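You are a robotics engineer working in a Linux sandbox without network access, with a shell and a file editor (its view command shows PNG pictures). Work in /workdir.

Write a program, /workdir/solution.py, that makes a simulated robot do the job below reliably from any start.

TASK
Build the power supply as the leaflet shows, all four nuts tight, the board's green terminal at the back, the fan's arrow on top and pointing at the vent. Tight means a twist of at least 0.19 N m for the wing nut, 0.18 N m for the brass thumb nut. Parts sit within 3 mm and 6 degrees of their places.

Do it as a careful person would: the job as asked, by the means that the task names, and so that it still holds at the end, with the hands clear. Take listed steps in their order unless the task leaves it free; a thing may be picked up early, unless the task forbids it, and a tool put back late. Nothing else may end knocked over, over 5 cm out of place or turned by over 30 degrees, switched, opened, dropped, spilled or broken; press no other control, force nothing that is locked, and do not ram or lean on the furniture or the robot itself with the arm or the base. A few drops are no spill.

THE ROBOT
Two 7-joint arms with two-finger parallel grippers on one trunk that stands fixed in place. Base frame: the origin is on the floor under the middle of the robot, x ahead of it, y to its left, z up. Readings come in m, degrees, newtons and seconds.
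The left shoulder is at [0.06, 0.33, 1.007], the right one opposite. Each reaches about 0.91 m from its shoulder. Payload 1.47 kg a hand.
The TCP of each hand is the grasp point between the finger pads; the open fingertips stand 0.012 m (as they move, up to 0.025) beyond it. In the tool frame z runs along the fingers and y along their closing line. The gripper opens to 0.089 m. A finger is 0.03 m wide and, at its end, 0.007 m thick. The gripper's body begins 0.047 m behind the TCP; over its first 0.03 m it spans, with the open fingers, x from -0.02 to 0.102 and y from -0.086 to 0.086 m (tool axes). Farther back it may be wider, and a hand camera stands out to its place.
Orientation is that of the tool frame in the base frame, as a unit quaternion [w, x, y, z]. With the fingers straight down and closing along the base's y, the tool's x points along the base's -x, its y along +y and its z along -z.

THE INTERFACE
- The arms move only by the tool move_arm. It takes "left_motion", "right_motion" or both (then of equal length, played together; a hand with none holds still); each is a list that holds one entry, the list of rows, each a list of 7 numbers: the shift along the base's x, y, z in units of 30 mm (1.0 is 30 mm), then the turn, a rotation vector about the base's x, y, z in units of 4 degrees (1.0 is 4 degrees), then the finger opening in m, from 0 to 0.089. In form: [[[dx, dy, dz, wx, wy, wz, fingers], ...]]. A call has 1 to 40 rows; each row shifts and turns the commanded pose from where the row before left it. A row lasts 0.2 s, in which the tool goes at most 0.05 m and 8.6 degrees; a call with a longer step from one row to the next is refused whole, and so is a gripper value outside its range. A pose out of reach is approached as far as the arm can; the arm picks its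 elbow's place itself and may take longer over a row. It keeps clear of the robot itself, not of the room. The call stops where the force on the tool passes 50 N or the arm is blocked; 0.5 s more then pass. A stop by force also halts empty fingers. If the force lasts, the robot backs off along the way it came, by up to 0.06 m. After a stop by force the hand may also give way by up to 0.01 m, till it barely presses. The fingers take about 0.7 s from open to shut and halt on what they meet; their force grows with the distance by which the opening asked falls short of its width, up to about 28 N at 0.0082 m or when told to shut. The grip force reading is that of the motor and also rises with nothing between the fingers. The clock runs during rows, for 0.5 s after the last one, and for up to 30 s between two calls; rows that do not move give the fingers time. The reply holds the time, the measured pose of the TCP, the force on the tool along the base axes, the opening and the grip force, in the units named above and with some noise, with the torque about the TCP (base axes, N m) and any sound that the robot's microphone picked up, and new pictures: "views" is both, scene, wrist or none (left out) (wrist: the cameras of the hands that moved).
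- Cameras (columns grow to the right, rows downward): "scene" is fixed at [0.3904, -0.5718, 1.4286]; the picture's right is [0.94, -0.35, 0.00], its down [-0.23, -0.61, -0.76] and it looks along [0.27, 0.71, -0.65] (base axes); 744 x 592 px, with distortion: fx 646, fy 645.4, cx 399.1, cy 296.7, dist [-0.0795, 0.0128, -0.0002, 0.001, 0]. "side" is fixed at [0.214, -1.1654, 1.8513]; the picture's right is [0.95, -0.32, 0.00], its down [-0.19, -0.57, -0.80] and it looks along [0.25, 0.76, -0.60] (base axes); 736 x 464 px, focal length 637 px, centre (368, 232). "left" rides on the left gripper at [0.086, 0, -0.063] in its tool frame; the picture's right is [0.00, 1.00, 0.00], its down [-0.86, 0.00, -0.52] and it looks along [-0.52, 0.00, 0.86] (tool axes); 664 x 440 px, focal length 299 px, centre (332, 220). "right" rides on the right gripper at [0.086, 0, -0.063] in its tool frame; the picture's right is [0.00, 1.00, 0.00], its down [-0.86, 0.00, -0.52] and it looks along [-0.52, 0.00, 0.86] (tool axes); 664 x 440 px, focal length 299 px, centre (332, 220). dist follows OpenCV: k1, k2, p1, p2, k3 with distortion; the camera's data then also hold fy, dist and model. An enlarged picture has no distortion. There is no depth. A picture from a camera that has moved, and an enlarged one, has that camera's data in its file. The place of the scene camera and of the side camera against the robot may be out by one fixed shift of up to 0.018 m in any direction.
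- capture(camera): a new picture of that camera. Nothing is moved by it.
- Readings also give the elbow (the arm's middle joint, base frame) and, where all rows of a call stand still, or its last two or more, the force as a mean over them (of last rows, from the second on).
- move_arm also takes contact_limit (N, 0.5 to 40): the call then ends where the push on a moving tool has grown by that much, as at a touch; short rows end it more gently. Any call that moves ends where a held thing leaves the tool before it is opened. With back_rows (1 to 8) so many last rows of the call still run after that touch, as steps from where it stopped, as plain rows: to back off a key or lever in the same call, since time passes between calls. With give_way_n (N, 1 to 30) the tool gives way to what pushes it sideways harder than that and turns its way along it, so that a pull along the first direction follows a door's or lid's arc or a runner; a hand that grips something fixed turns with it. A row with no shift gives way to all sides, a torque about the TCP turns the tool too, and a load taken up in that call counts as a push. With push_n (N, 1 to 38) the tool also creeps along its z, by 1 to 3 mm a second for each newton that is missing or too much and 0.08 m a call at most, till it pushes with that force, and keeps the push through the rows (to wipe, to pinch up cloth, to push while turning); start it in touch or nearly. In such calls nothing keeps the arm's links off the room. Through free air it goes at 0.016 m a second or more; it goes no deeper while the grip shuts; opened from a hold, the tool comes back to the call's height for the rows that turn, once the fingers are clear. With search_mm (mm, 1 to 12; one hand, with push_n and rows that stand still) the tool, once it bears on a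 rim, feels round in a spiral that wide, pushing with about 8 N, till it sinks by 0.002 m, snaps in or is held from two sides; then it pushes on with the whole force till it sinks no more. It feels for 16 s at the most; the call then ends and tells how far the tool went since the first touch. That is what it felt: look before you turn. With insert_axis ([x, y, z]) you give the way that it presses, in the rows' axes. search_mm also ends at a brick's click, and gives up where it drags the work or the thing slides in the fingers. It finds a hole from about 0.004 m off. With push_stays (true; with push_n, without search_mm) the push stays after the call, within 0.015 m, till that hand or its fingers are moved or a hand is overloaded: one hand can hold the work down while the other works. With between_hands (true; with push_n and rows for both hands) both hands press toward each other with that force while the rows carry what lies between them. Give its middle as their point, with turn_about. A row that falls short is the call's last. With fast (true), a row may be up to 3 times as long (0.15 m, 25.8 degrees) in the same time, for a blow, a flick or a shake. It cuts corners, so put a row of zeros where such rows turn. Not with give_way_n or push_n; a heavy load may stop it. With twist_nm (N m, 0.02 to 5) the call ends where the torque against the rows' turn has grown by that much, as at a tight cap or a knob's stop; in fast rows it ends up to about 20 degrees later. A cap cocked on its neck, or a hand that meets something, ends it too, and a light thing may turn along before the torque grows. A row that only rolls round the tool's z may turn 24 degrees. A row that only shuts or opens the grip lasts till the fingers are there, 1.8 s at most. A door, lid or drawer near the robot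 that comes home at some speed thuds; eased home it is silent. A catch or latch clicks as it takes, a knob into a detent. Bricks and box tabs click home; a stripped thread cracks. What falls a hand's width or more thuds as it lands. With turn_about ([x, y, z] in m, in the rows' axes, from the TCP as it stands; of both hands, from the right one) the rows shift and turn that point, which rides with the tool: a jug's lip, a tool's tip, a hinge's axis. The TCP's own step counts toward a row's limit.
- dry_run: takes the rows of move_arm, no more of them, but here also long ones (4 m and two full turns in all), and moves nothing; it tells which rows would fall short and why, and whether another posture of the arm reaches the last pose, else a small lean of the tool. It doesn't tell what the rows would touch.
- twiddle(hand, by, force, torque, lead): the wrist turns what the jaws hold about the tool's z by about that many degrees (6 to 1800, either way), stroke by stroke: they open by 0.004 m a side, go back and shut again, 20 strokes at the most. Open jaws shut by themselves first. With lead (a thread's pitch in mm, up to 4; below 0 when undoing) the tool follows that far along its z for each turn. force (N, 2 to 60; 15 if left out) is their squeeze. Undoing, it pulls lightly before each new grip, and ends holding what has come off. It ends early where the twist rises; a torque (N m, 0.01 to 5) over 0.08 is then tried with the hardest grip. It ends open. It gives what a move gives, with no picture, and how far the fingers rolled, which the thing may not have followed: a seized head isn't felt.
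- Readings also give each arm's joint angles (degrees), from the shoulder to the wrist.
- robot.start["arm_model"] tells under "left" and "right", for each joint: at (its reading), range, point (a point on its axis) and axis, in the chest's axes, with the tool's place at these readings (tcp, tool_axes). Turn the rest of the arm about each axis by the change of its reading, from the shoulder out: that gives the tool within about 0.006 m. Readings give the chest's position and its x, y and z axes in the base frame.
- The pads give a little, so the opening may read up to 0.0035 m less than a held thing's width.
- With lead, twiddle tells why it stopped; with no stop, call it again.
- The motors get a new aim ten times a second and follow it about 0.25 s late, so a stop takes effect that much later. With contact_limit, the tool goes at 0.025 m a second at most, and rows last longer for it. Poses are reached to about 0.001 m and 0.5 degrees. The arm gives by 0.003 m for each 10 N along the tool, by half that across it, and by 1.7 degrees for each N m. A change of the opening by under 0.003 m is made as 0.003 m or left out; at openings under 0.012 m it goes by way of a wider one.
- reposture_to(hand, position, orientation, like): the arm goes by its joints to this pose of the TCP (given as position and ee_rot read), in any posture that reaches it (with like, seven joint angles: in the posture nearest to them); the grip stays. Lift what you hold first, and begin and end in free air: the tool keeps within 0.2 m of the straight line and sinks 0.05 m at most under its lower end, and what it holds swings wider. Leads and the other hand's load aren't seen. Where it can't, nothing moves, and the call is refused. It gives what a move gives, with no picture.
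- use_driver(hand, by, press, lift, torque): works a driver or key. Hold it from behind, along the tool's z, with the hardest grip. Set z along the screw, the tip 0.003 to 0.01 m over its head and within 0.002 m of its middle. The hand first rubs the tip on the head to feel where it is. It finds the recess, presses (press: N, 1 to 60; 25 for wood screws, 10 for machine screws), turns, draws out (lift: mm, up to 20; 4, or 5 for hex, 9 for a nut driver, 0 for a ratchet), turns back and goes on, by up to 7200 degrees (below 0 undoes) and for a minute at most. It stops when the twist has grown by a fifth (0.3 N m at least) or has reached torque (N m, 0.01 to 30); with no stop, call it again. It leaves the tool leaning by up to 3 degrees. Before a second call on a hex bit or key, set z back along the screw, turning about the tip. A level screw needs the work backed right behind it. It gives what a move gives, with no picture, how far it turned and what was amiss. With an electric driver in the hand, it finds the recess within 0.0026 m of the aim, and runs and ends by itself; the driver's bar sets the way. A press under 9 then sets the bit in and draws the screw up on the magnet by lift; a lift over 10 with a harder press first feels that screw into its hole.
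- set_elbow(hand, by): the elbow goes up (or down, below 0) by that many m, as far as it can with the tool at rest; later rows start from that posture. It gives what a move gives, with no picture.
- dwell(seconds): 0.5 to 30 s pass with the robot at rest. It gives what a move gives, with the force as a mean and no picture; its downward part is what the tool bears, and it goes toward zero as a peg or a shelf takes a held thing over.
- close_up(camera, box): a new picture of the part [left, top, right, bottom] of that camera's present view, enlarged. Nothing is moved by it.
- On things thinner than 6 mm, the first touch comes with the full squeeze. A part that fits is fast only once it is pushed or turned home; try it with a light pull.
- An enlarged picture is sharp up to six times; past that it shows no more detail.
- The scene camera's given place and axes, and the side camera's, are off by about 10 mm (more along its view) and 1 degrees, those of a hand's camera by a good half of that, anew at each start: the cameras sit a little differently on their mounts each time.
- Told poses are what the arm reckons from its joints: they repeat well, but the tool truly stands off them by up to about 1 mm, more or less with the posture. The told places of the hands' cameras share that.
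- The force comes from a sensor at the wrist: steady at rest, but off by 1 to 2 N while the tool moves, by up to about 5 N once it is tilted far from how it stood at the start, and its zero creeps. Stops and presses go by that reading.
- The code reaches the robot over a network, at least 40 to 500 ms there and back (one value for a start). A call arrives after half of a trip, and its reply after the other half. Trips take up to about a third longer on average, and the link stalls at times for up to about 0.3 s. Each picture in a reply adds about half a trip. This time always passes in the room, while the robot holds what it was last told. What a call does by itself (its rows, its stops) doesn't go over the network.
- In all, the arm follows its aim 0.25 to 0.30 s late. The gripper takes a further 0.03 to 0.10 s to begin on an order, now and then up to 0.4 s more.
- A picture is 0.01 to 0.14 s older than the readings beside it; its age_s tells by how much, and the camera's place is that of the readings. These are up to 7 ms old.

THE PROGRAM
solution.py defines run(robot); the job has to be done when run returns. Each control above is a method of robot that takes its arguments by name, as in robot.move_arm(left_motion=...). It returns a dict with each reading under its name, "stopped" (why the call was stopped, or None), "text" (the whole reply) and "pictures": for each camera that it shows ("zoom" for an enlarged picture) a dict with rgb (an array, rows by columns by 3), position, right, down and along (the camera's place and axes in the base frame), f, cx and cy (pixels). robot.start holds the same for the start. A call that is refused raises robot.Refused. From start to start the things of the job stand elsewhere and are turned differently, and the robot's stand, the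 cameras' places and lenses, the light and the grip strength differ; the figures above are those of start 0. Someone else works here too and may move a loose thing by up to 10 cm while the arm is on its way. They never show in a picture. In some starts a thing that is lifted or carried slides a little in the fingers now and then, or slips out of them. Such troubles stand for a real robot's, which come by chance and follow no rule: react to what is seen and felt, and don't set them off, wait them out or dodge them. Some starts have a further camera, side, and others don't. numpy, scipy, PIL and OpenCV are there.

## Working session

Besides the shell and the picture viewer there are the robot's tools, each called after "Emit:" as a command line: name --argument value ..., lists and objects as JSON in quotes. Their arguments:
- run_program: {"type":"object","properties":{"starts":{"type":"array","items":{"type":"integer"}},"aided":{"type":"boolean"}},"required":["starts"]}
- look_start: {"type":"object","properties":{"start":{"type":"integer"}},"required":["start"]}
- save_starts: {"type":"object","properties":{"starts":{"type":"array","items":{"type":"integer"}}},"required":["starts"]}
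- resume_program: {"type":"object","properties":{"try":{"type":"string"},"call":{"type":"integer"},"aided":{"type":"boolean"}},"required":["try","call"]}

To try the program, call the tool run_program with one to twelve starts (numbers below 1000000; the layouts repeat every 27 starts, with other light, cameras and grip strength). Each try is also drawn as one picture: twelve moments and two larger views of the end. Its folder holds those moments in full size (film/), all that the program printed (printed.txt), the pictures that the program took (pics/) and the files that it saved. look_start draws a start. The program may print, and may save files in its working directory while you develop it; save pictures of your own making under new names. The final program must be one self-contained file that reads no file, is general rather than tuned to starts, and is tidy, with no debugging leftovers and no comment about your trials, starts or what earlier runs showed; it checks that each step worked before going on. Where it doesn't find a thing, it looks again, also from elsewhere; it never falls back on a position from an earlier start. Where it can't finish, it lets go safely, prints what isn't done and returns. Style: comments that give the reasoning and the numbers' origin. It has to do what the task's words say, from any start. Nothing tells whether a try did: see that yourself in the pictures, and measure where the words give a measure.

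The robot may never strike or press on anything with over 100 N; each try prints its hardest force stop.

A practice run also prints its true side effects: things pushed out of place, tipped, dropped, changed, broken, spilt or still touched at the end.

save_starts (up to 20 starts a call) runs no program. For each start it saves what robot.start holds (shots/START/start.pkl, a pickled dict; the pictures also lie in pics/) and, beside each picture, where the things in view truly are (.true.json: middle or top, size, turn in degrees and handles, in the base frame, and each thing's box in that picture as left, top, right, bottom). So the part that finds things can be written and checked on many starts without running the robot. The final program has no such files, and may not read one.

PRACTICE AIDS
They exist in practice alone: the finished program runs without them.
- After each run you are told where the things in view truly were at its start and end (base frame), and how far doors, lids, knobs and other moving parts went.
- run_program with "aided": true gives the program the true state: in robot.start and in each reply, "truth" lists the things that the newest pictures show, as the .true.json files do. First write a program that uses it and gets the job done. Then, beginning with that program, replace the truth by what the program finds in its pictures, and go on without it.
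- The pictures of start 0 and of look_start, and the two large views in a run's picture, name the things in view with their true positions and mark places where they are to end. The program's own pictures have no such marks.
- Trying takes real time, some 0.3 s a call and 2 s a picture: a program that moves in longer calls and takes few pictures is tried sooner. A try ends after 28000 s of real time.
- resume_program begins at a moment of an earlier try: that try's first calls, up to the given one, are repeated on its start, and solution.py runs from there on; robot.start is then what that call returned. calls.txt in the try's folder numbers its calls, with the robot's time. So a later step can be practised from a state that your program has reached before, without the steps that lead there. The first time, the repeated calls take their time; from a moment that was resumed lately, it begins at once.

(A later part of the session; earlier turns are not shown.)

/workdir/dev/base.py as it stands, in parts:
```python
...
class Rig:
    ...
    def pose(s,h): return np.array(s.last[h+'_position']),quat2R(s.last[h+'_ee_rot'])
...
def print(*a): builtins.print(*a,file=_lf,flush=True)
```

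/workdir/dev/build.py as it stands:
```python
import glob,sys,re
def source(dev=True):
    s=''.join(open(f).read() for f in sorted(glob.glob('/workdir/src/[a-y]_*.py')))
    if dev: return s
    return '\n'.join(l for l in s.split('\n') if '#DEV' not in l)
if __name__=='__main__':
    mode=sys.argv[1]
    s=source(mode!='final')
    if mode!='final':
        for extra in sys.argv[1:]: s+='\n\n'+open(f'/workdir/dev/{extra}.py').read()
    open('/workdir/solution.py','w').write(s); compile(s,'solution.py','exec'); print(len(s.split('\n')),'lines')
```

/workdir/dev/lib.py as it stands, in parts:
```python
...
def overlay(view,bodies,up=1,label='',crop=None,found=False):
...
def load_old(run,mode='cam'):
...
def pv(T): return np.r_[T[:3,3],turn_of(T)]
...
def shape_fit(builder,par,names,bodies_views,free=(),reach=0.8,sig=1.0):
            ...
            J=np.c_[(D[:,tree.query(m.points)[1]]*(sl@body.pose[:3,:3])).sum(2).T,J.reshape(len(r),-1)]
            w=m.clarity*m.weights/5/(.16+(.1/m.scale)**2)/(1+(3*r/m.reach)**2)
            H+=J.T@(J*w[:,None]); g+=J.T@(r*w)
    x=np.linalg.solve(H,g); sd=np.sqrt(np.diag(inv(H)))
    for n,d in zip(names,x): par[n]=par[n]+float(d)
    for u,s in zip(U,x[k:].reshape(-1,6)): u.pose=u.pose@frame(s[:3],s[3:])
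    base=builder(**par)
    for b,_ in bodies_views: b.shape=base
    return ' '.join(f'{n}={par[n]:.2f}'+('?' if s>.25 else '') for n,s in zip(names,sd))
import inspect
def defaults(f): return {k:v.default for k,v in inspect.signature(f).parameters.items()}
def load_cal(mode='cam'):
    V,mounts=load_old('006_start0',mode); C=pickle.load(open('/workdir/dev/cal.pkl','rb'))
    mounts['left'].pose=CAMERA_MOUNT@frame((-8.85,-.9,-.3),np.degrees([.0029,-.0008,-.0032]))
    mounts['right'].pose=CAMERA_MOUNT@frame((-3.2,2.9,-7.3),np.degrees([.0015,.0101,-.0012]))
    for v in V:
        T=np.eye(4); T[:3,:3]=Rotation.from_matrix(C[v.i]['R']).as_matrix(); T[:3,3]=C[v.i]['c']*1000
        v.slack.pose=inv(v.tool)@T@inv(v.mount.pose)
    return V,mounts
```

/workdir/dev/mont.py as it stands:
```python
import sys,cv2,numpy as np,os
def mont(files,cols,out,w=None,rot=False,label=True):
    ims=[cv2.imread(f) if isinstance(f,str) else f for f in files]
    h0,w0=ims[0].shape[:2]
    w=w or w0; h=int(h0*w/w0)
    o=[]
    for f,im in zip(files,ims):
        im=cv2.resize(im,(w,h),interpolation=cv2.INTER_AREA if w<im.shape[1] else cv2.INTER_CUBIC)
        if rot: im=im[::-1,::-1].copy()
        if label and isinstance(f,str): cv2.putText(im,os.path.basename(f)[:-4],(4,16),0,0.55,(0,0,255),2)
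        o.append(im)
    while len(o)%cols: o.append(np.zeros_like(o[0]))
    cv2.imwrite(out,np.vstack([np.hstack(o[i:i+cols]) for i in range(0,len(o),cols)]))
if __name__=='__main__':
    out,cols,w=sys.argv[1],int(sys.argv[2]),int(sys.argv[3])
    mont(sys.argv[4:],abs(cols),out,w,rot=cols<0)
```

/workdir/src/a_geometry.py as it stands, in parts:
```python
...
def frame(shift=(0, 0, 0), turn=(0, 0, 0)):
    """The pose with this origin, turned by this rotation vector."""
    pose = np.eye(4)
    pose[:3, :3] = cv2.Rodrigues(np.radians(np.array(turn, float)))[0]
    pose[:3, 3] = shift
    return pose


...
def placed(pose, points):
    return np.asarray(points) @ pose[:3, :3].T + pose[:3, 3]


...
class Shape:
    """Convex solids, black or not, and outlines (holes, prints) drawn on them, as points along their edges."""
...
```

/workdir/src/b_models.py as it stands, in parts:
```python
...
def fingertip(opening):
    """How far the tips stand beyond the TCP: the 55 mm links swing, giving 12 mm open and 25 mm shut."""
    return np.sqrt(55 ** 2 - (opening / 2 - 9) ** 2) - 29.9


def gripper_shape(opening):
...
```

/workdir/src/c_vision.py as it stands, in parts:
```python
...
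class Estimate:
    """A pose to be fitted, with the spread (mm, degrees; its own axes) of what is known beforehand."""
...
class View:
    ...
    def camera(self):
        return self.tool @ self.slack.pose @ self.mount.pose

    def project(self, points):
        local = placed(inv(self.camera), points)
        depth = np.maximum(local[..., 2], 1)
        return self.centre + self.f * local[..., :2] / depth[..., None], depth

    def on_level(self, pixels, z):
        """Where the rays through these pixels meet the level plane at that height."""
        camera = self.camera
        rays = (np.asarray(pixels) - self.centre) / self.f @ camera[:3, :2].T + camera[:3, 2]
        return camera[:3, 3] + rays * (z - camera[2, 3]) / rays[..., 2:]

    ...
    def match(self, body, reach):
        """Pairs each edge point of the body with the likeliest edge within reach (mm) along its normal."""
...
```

View /tmp/a.png

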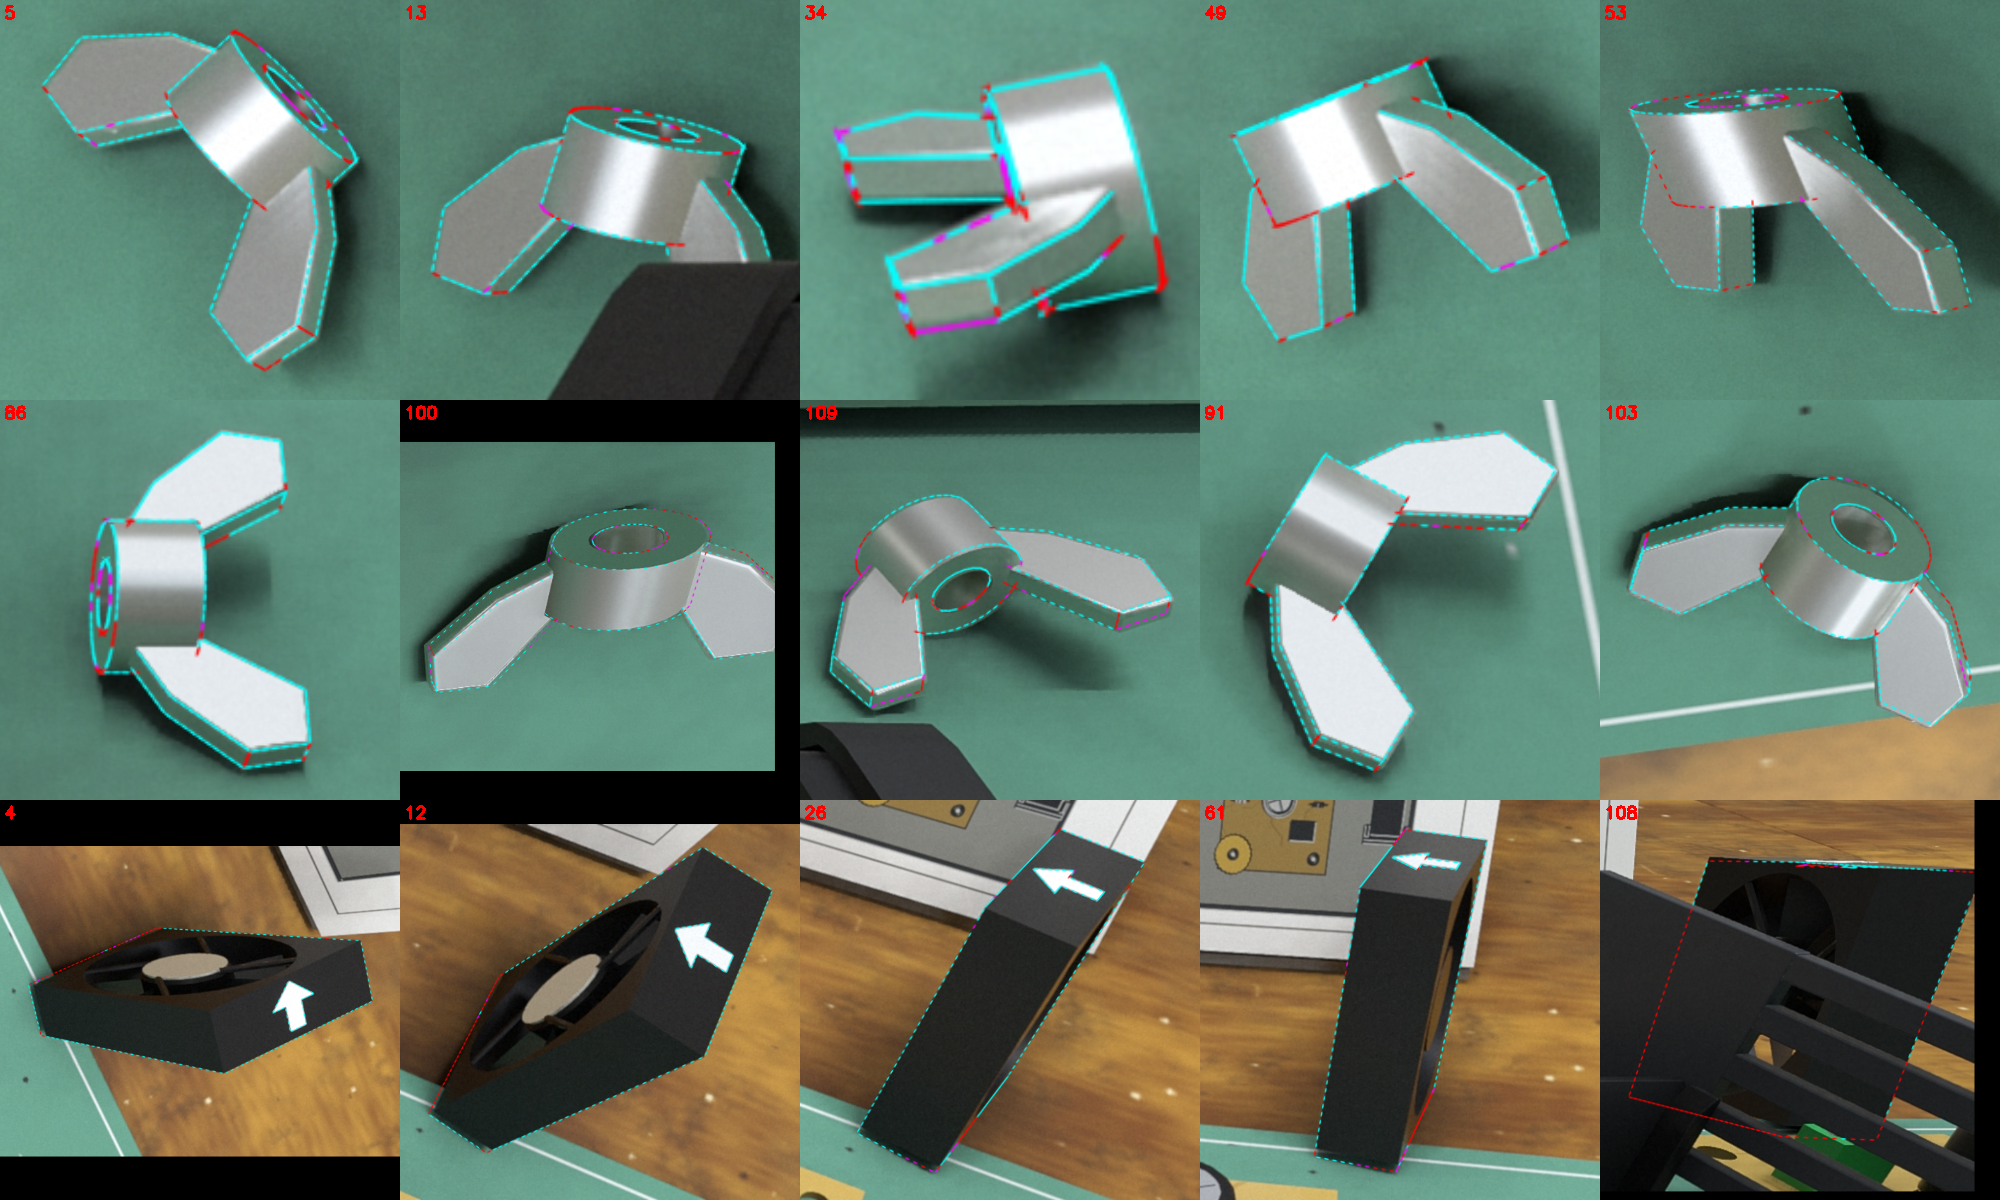

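```bash
cd /workdir/dev; cat > t4.py <<'E'
exec(open('t2.py').read().split("J={")[0])
def ortho(v,z):
    xs,ys=np.meshgrid(np.arange(-500,600,1.),np.arange(300,-300,-1.))
    P=placed(CH,np.dstack([xs,ys,0*xs])); P[...,2]=z
    px,d=v.project(P); im=cv2.remap(v.rgb[...,::-1].copy(),px.astype(np.float32),None,cv2.INTER_LINEAR)
    for x in range(-500,600,50):
        cv2.line(im,(x+500,0),(x+500,599),(255,255,255) if x%100==0 else (160,160,160),1); 
        if x%100==0: cv2.putText(im,str(x),(x+502,12),0,.45,(0,0,255),1)
    for y in range(-300,300,50):
        cv2.line(im,(0,300-y),(1099,300-y),(255,255,255) if y%100==0 else (160,160,160),1); cv2.putText(im,str(y),(2,298-y),0,.45,(0,0,255),1)
    return im
W={v.i:v for v in V}
mont([ortho(W[14],752),ortho(W[64],752),ortho(W[21],740),ortho(W[80],740)],2,'/tmp/a.png',990)
def ch(v,uv,z): return placed(inv(CH),W[v].on_level(np.array(uv,float),z)).round(1)
k=664/660
print('mat BR',ch(14,[(1846-1320)*k,108*k],752),'mat corners',ch(64,[463*k,(1000-874)*k],752),ch(36,[(1901-1320)*k,(701-437)*k],752),ch(92,[(1638-1320)*k,(1292-874)*k],752),ch(92,[(1376-1320)*k,(1252-874)*k],752))
print('leaflet',ch(21,[256*k,(515-437)*k],740),ch(21,[530*k,(592-437)*k],740))
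E
python t4.py
```

```text
mat BR [401.3 110.3  -9.2] mat corners [-402.5 -198.4   -9.3] [ 397.5 -197.5   -9.2] [-384.1 -204.1   -9.3] [-418.    88.5   -9.3]
leaflet [-129.6  188.3  -21.2] [308.1 217.  -21.2]
```

View /tmp/a.png

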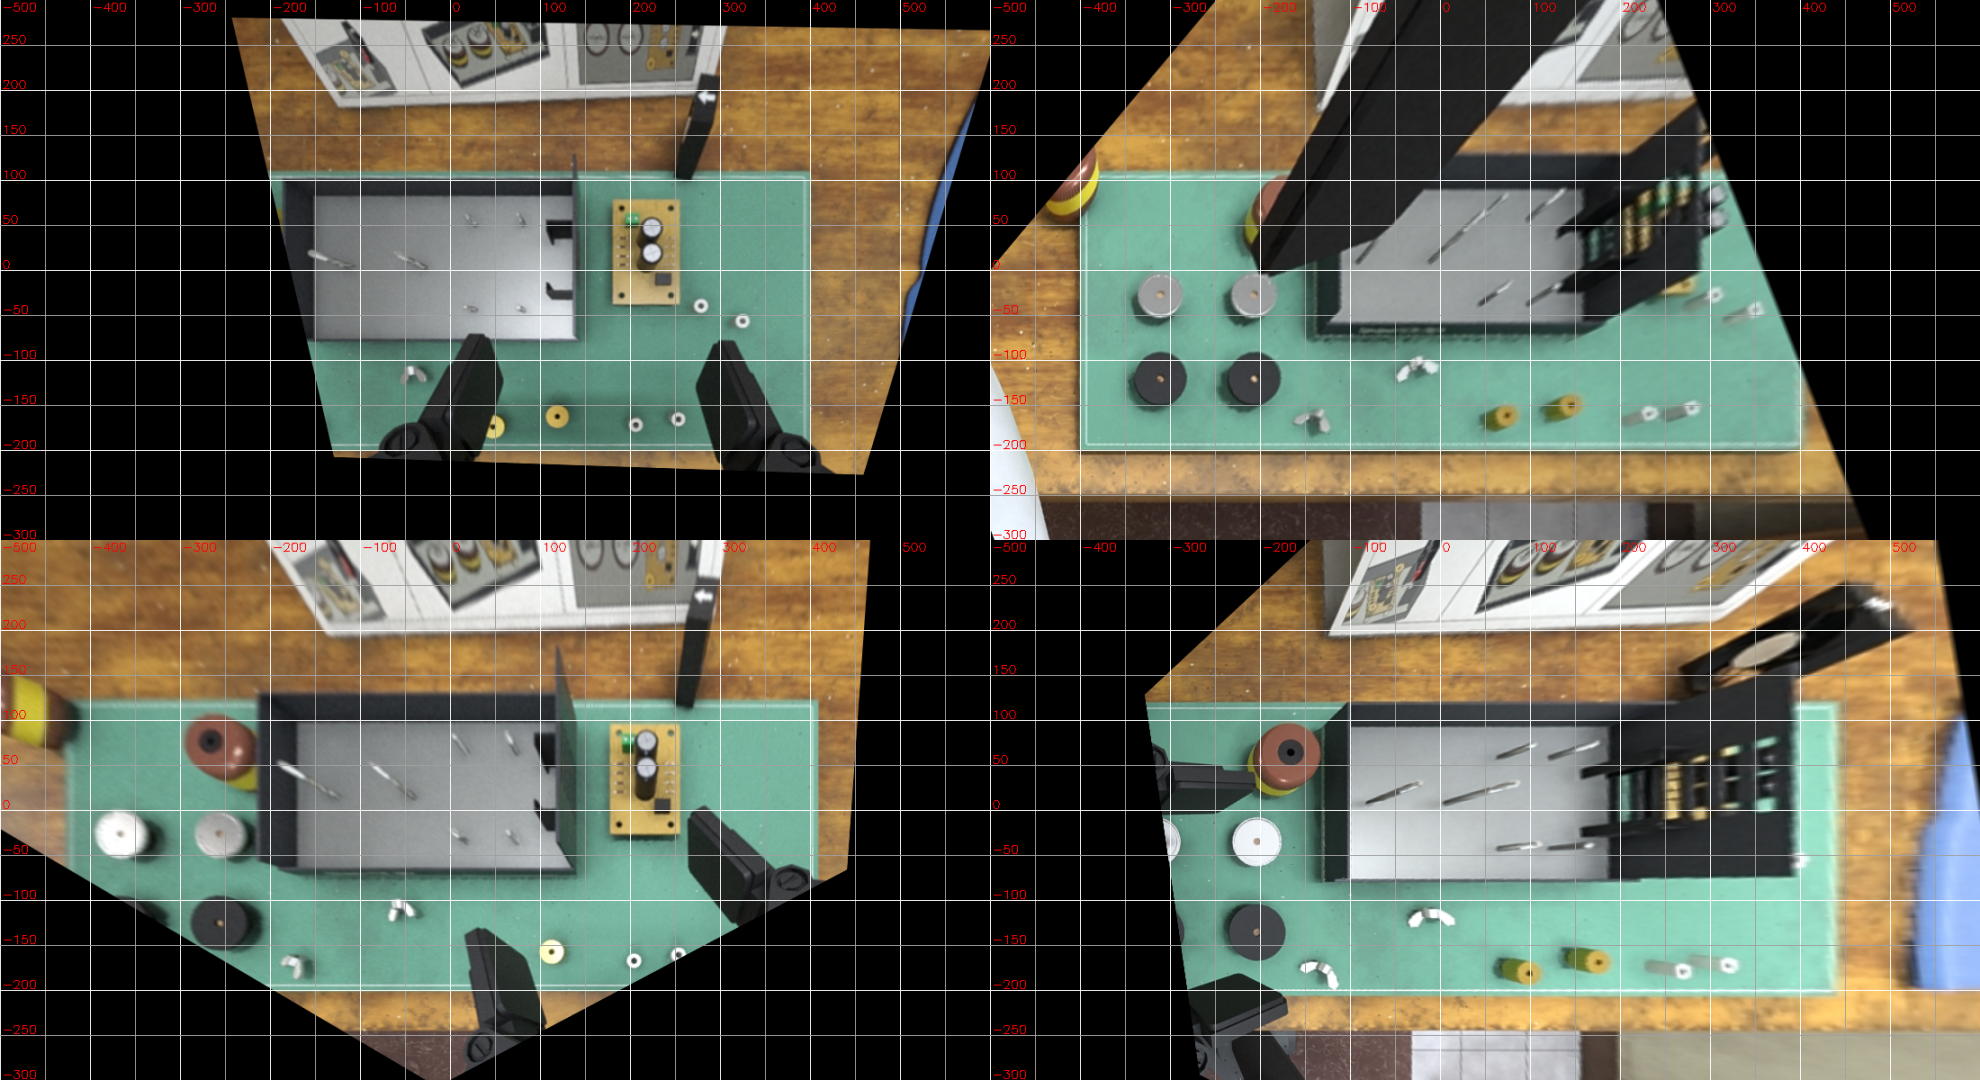

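```bash
cd /workdir/dev; cat > t5.py <<'E'
from lib import *
V,mounts=load_old('010_start0','tcp'); CH,M,S=pickle.load(open('cal2.pkl','rb'))
for h in M: mounts[h].pose=M[h]
ims=[]
for v in V:
    if v.tag in('f','fz'):
        w=v.state[v.hand+'_gripper_width']*1000; v.screens=[]; 
        b=Estimate(v.tool,1,1,gripper_shape(w)); v.rgb=(255*(v.rgb/255)**.6).astype(np.uint8)
        ims.append(overlay(v,[b],1,f'{v.i} {v.hand} {w}'))
mont([ims[i] for i in (0,1,2,3,4,5,6,7,11)],3,'/tmp/a.png')
E
python t5.py
```

```text
(no output)
```

View /tmp/a.png

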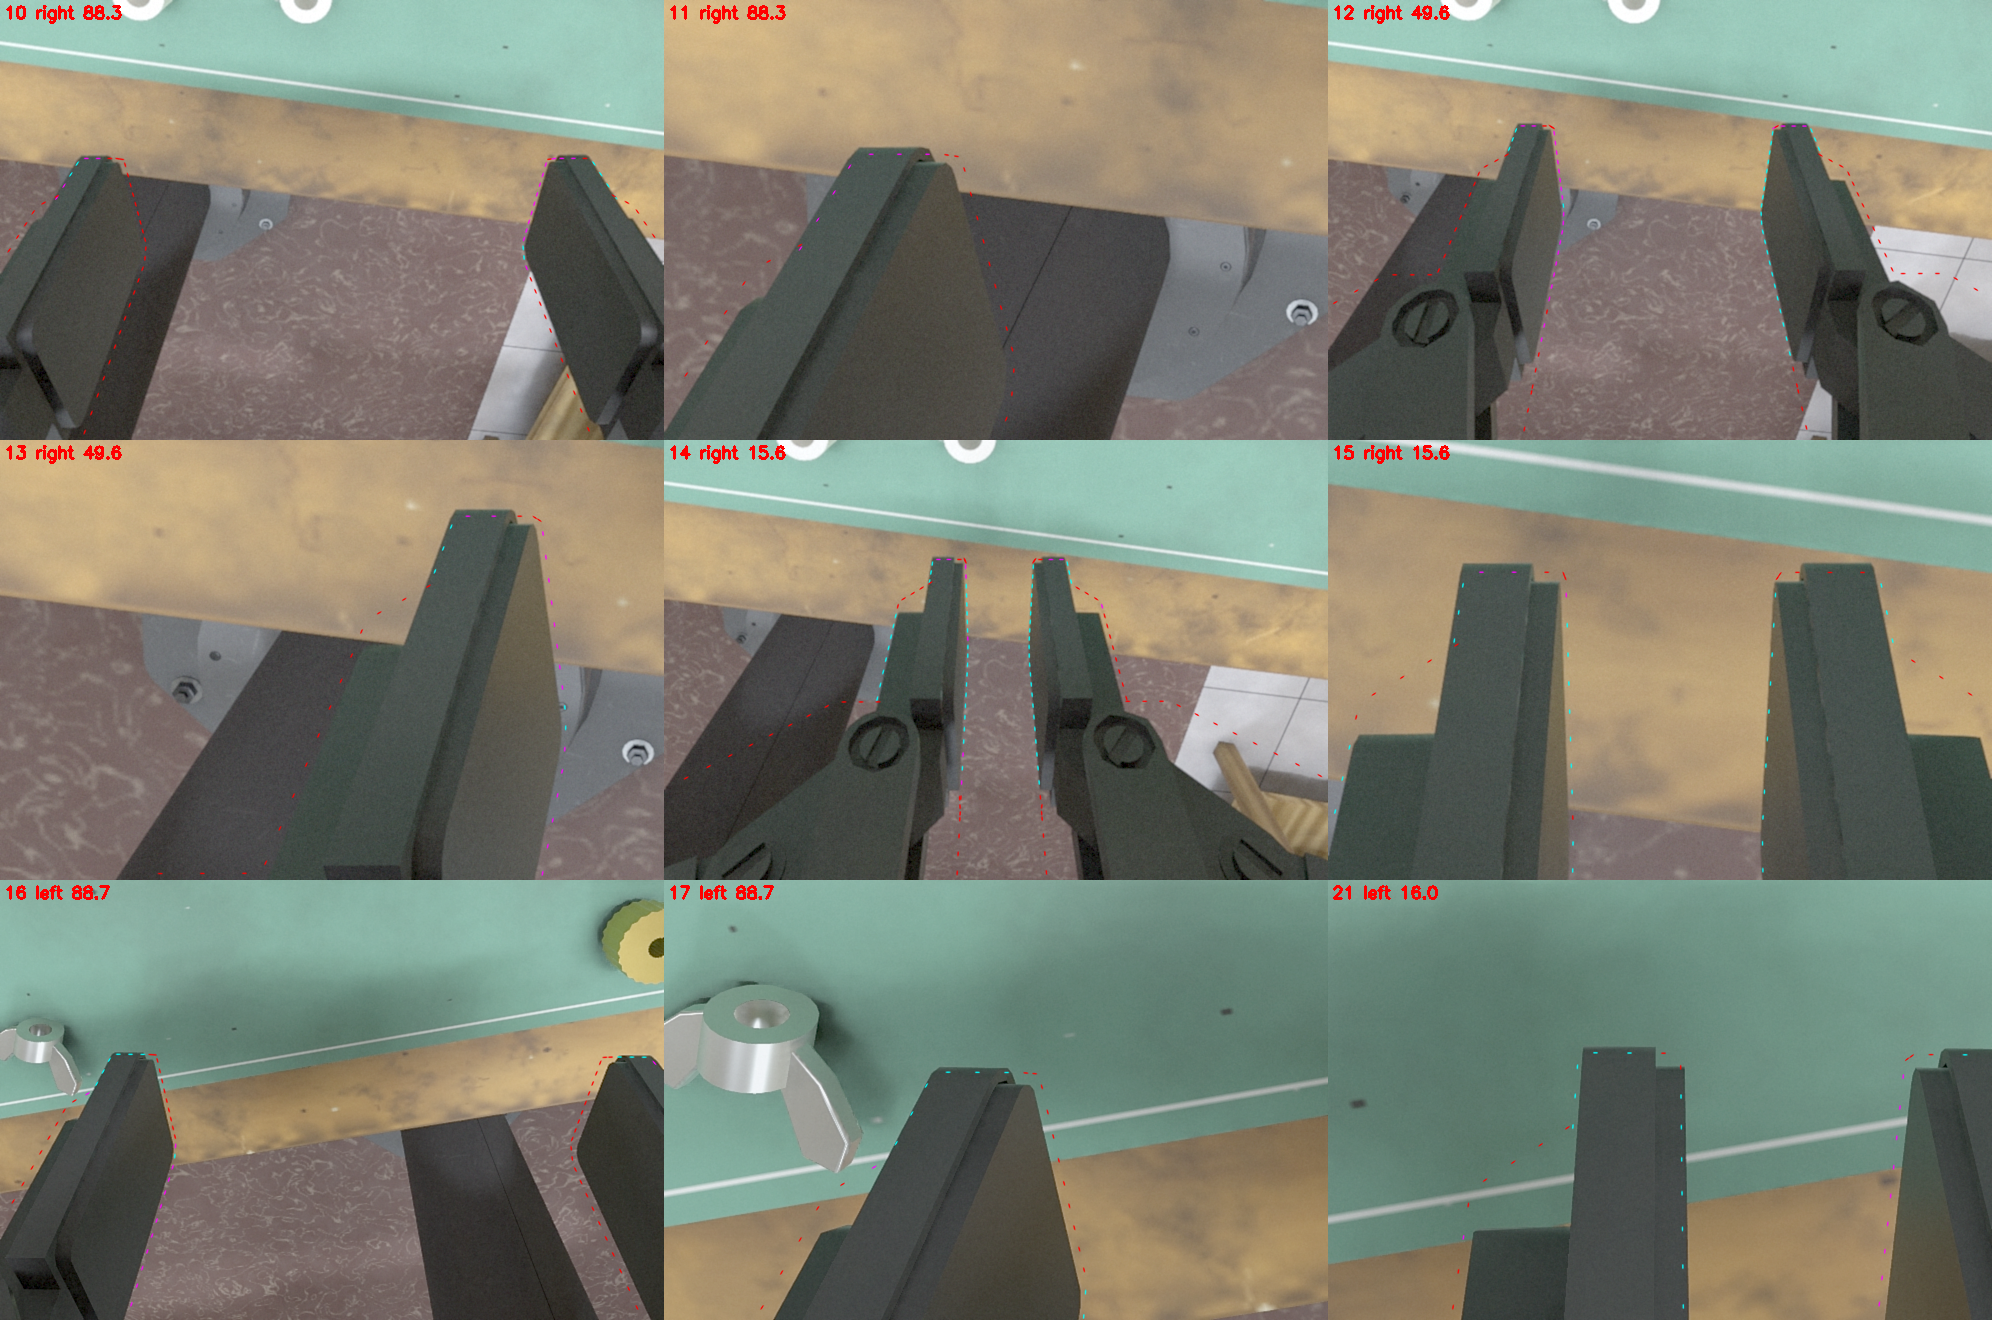

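```bash
cd /workdir/dev; cat > t5.py <<'E'
from lib import *
import lib
def plate(hw,y0,y1,z0,z1,c):
    return np.vstack([box((-hw+c,hw-c),(y0,y1),(z0,z1)),box((-hw+.3*c,hw-.3*c),(y0,y1),(z0-.3*c,z1+.3*c)),box((-hw,hw),(y0,y1),(z0-c,z1+c))])
def fing(w,dw=0,dt=0,pw=15,pt=2,pe=1,pl=39,pc=3,aw=16,at=7,al=41,ac=3,rw=8,rt=14,r0=12,lw=8):
    half,tip=w/2+dw,fingertip(w)+dt; S=[]
    for s in(-1,1):
        S+=[plate(pw,s*half,s*(half+pt+.5),tip-pe,tip-pl,pc),plate(aw,s*(half+pt),s*(half+at),tip,tip-al,ac),box((-rw,rw),(s*(half+4),s*(half+rt)),(tip-r0,tip-44))]
    return Shape(black=S,step=1.5)
V,mounts=load_old('010_start0','tcp'); CH,M,S=pickle.load(open('cal2.pkl','rb'))
V2,m2=load_old('006_start0','tcp')
vs=[v for v in V if v.tag in('f','fz')]+[v for v in V2 if v.tag=='full' and v.i not in range(64,80)]
mounts={h:Estimate(M[h],.3,.05) for h in M}
fixed=Estimate(np.eye(4),1,1)
for v in vs:
    v.w=v.state[v.hand+'_gripper_width']*1000; v.screens=[]; v.tool=np.eye(4); v.slack=fixed; v.mount=mounts[v.hand]
par=defaults(fing); del par['w'],par['lw']; names=list(par)
from scipy.optimize import least_squares
for reach in (2,1.5,1,1,.7,.5):
    k=len(names); H=np.diag(np.r_[np.full(k,1.),np.tile(mounts['left'].spread**-2,2)]); g=H@np.r_[np.zeros(k),np.concatenate([pv(inv(e.pose)@e.prior) for e in mounts.values()])]
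    cache={}
    for v in vs:
        key=round(v.w*2)/2
        if key not in cache:
            base=fing(key,**par); D=[]
            for n in names:
                s=fing(key,**{**par,n:par[n]+.04}); _,j=cKDTree(np.c_[s.points,s.left+s.right]).query(np.c_[base.points,base.left+base.right])
                d=s.points[j]-base.points; t=base.strides/norm(base.strides,axis=1)[:,None]; d-=t*(d*t).sum(1)[:,None]; d[norm(d,axis=1)>.2]=0; D.append(d/.04)
            cache[key]=base,np.array(D),cKDTree(base.points)
        base,D,tree=cache[key]; v.b=Estimate(np.eye(4),1,1,base); m=v.match(v.b,reach)
        px,depth=v.project(m.points); n=m.normals; r=m.offsets
        sl=np.c_[n,-((px-v.centre)*n).sum(1)/v.f]@v.camera[:3,:3].T*(v.f/depth)[:,None]
        J=np.zeros((len(r),2,6)); P=v.camera; J[:,list(mounts).index(v.hand)]=-np.c_[sl@P[:3,:3],np.radians(np.cross(m.points-P[:3,3],sl))@P[:3,:3]]
        J=np.c_[(D[:,tree.query(m.points)[1]]*sl).sum(2).T,J.reshape(len(r),-1)]
        w=m.clarity*m.weights/5/(.16+(.1/m.scale)**2)/(1+(3*r/m.reach)**2)*(m.points[:,2]>fingertip(key)-35)
        H+=J.T@(J*w[:,None]); g+=J.T@(r*w)
    x=np.linalg.solve(H,g)
    for n,d in zip(names,x): par[n]+=d
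    for u,s in zip(mounts.values(),x[k:].reshape(-1,6)): u.pose=u.pose@frame(s[:3],s[3:])
print(' '.join(f'{n}={par[n]:.2f}'+('?' if s>.3 else '') for n,s in zip(names,np.sqrt(np.diag(inv(H))))))
for h in M: print(pv(inv(M[h])@mounts[h].pose))
ims=[]
for v in vs[:12]:
    v.rgb=(255*(v.rgb/255)**.6).astype(np.uint8); ims.append(overlay(v,[v.b],1,f'{v.i} {v.hand} {v.w}'))
mont([ims[i] for i in (1,2,4,5,6,7)],3,'/tmp/a.png')
E
python t5.py
```

```text
dw=-0.03 dt=-1.27 pw=14.39 pt=1.82 pe=0.84 pl=39.00? pc=2.11 aw=15.74 at=6.93 al=41.00? ac=2.69? rw=7.75 rt=13.85 r0=10.76
[-0.32  0.65  0.77 -0.02  0.04  0.01]
[ 0.31  0.74  0.07 -0.03 -0.    0.05]
```

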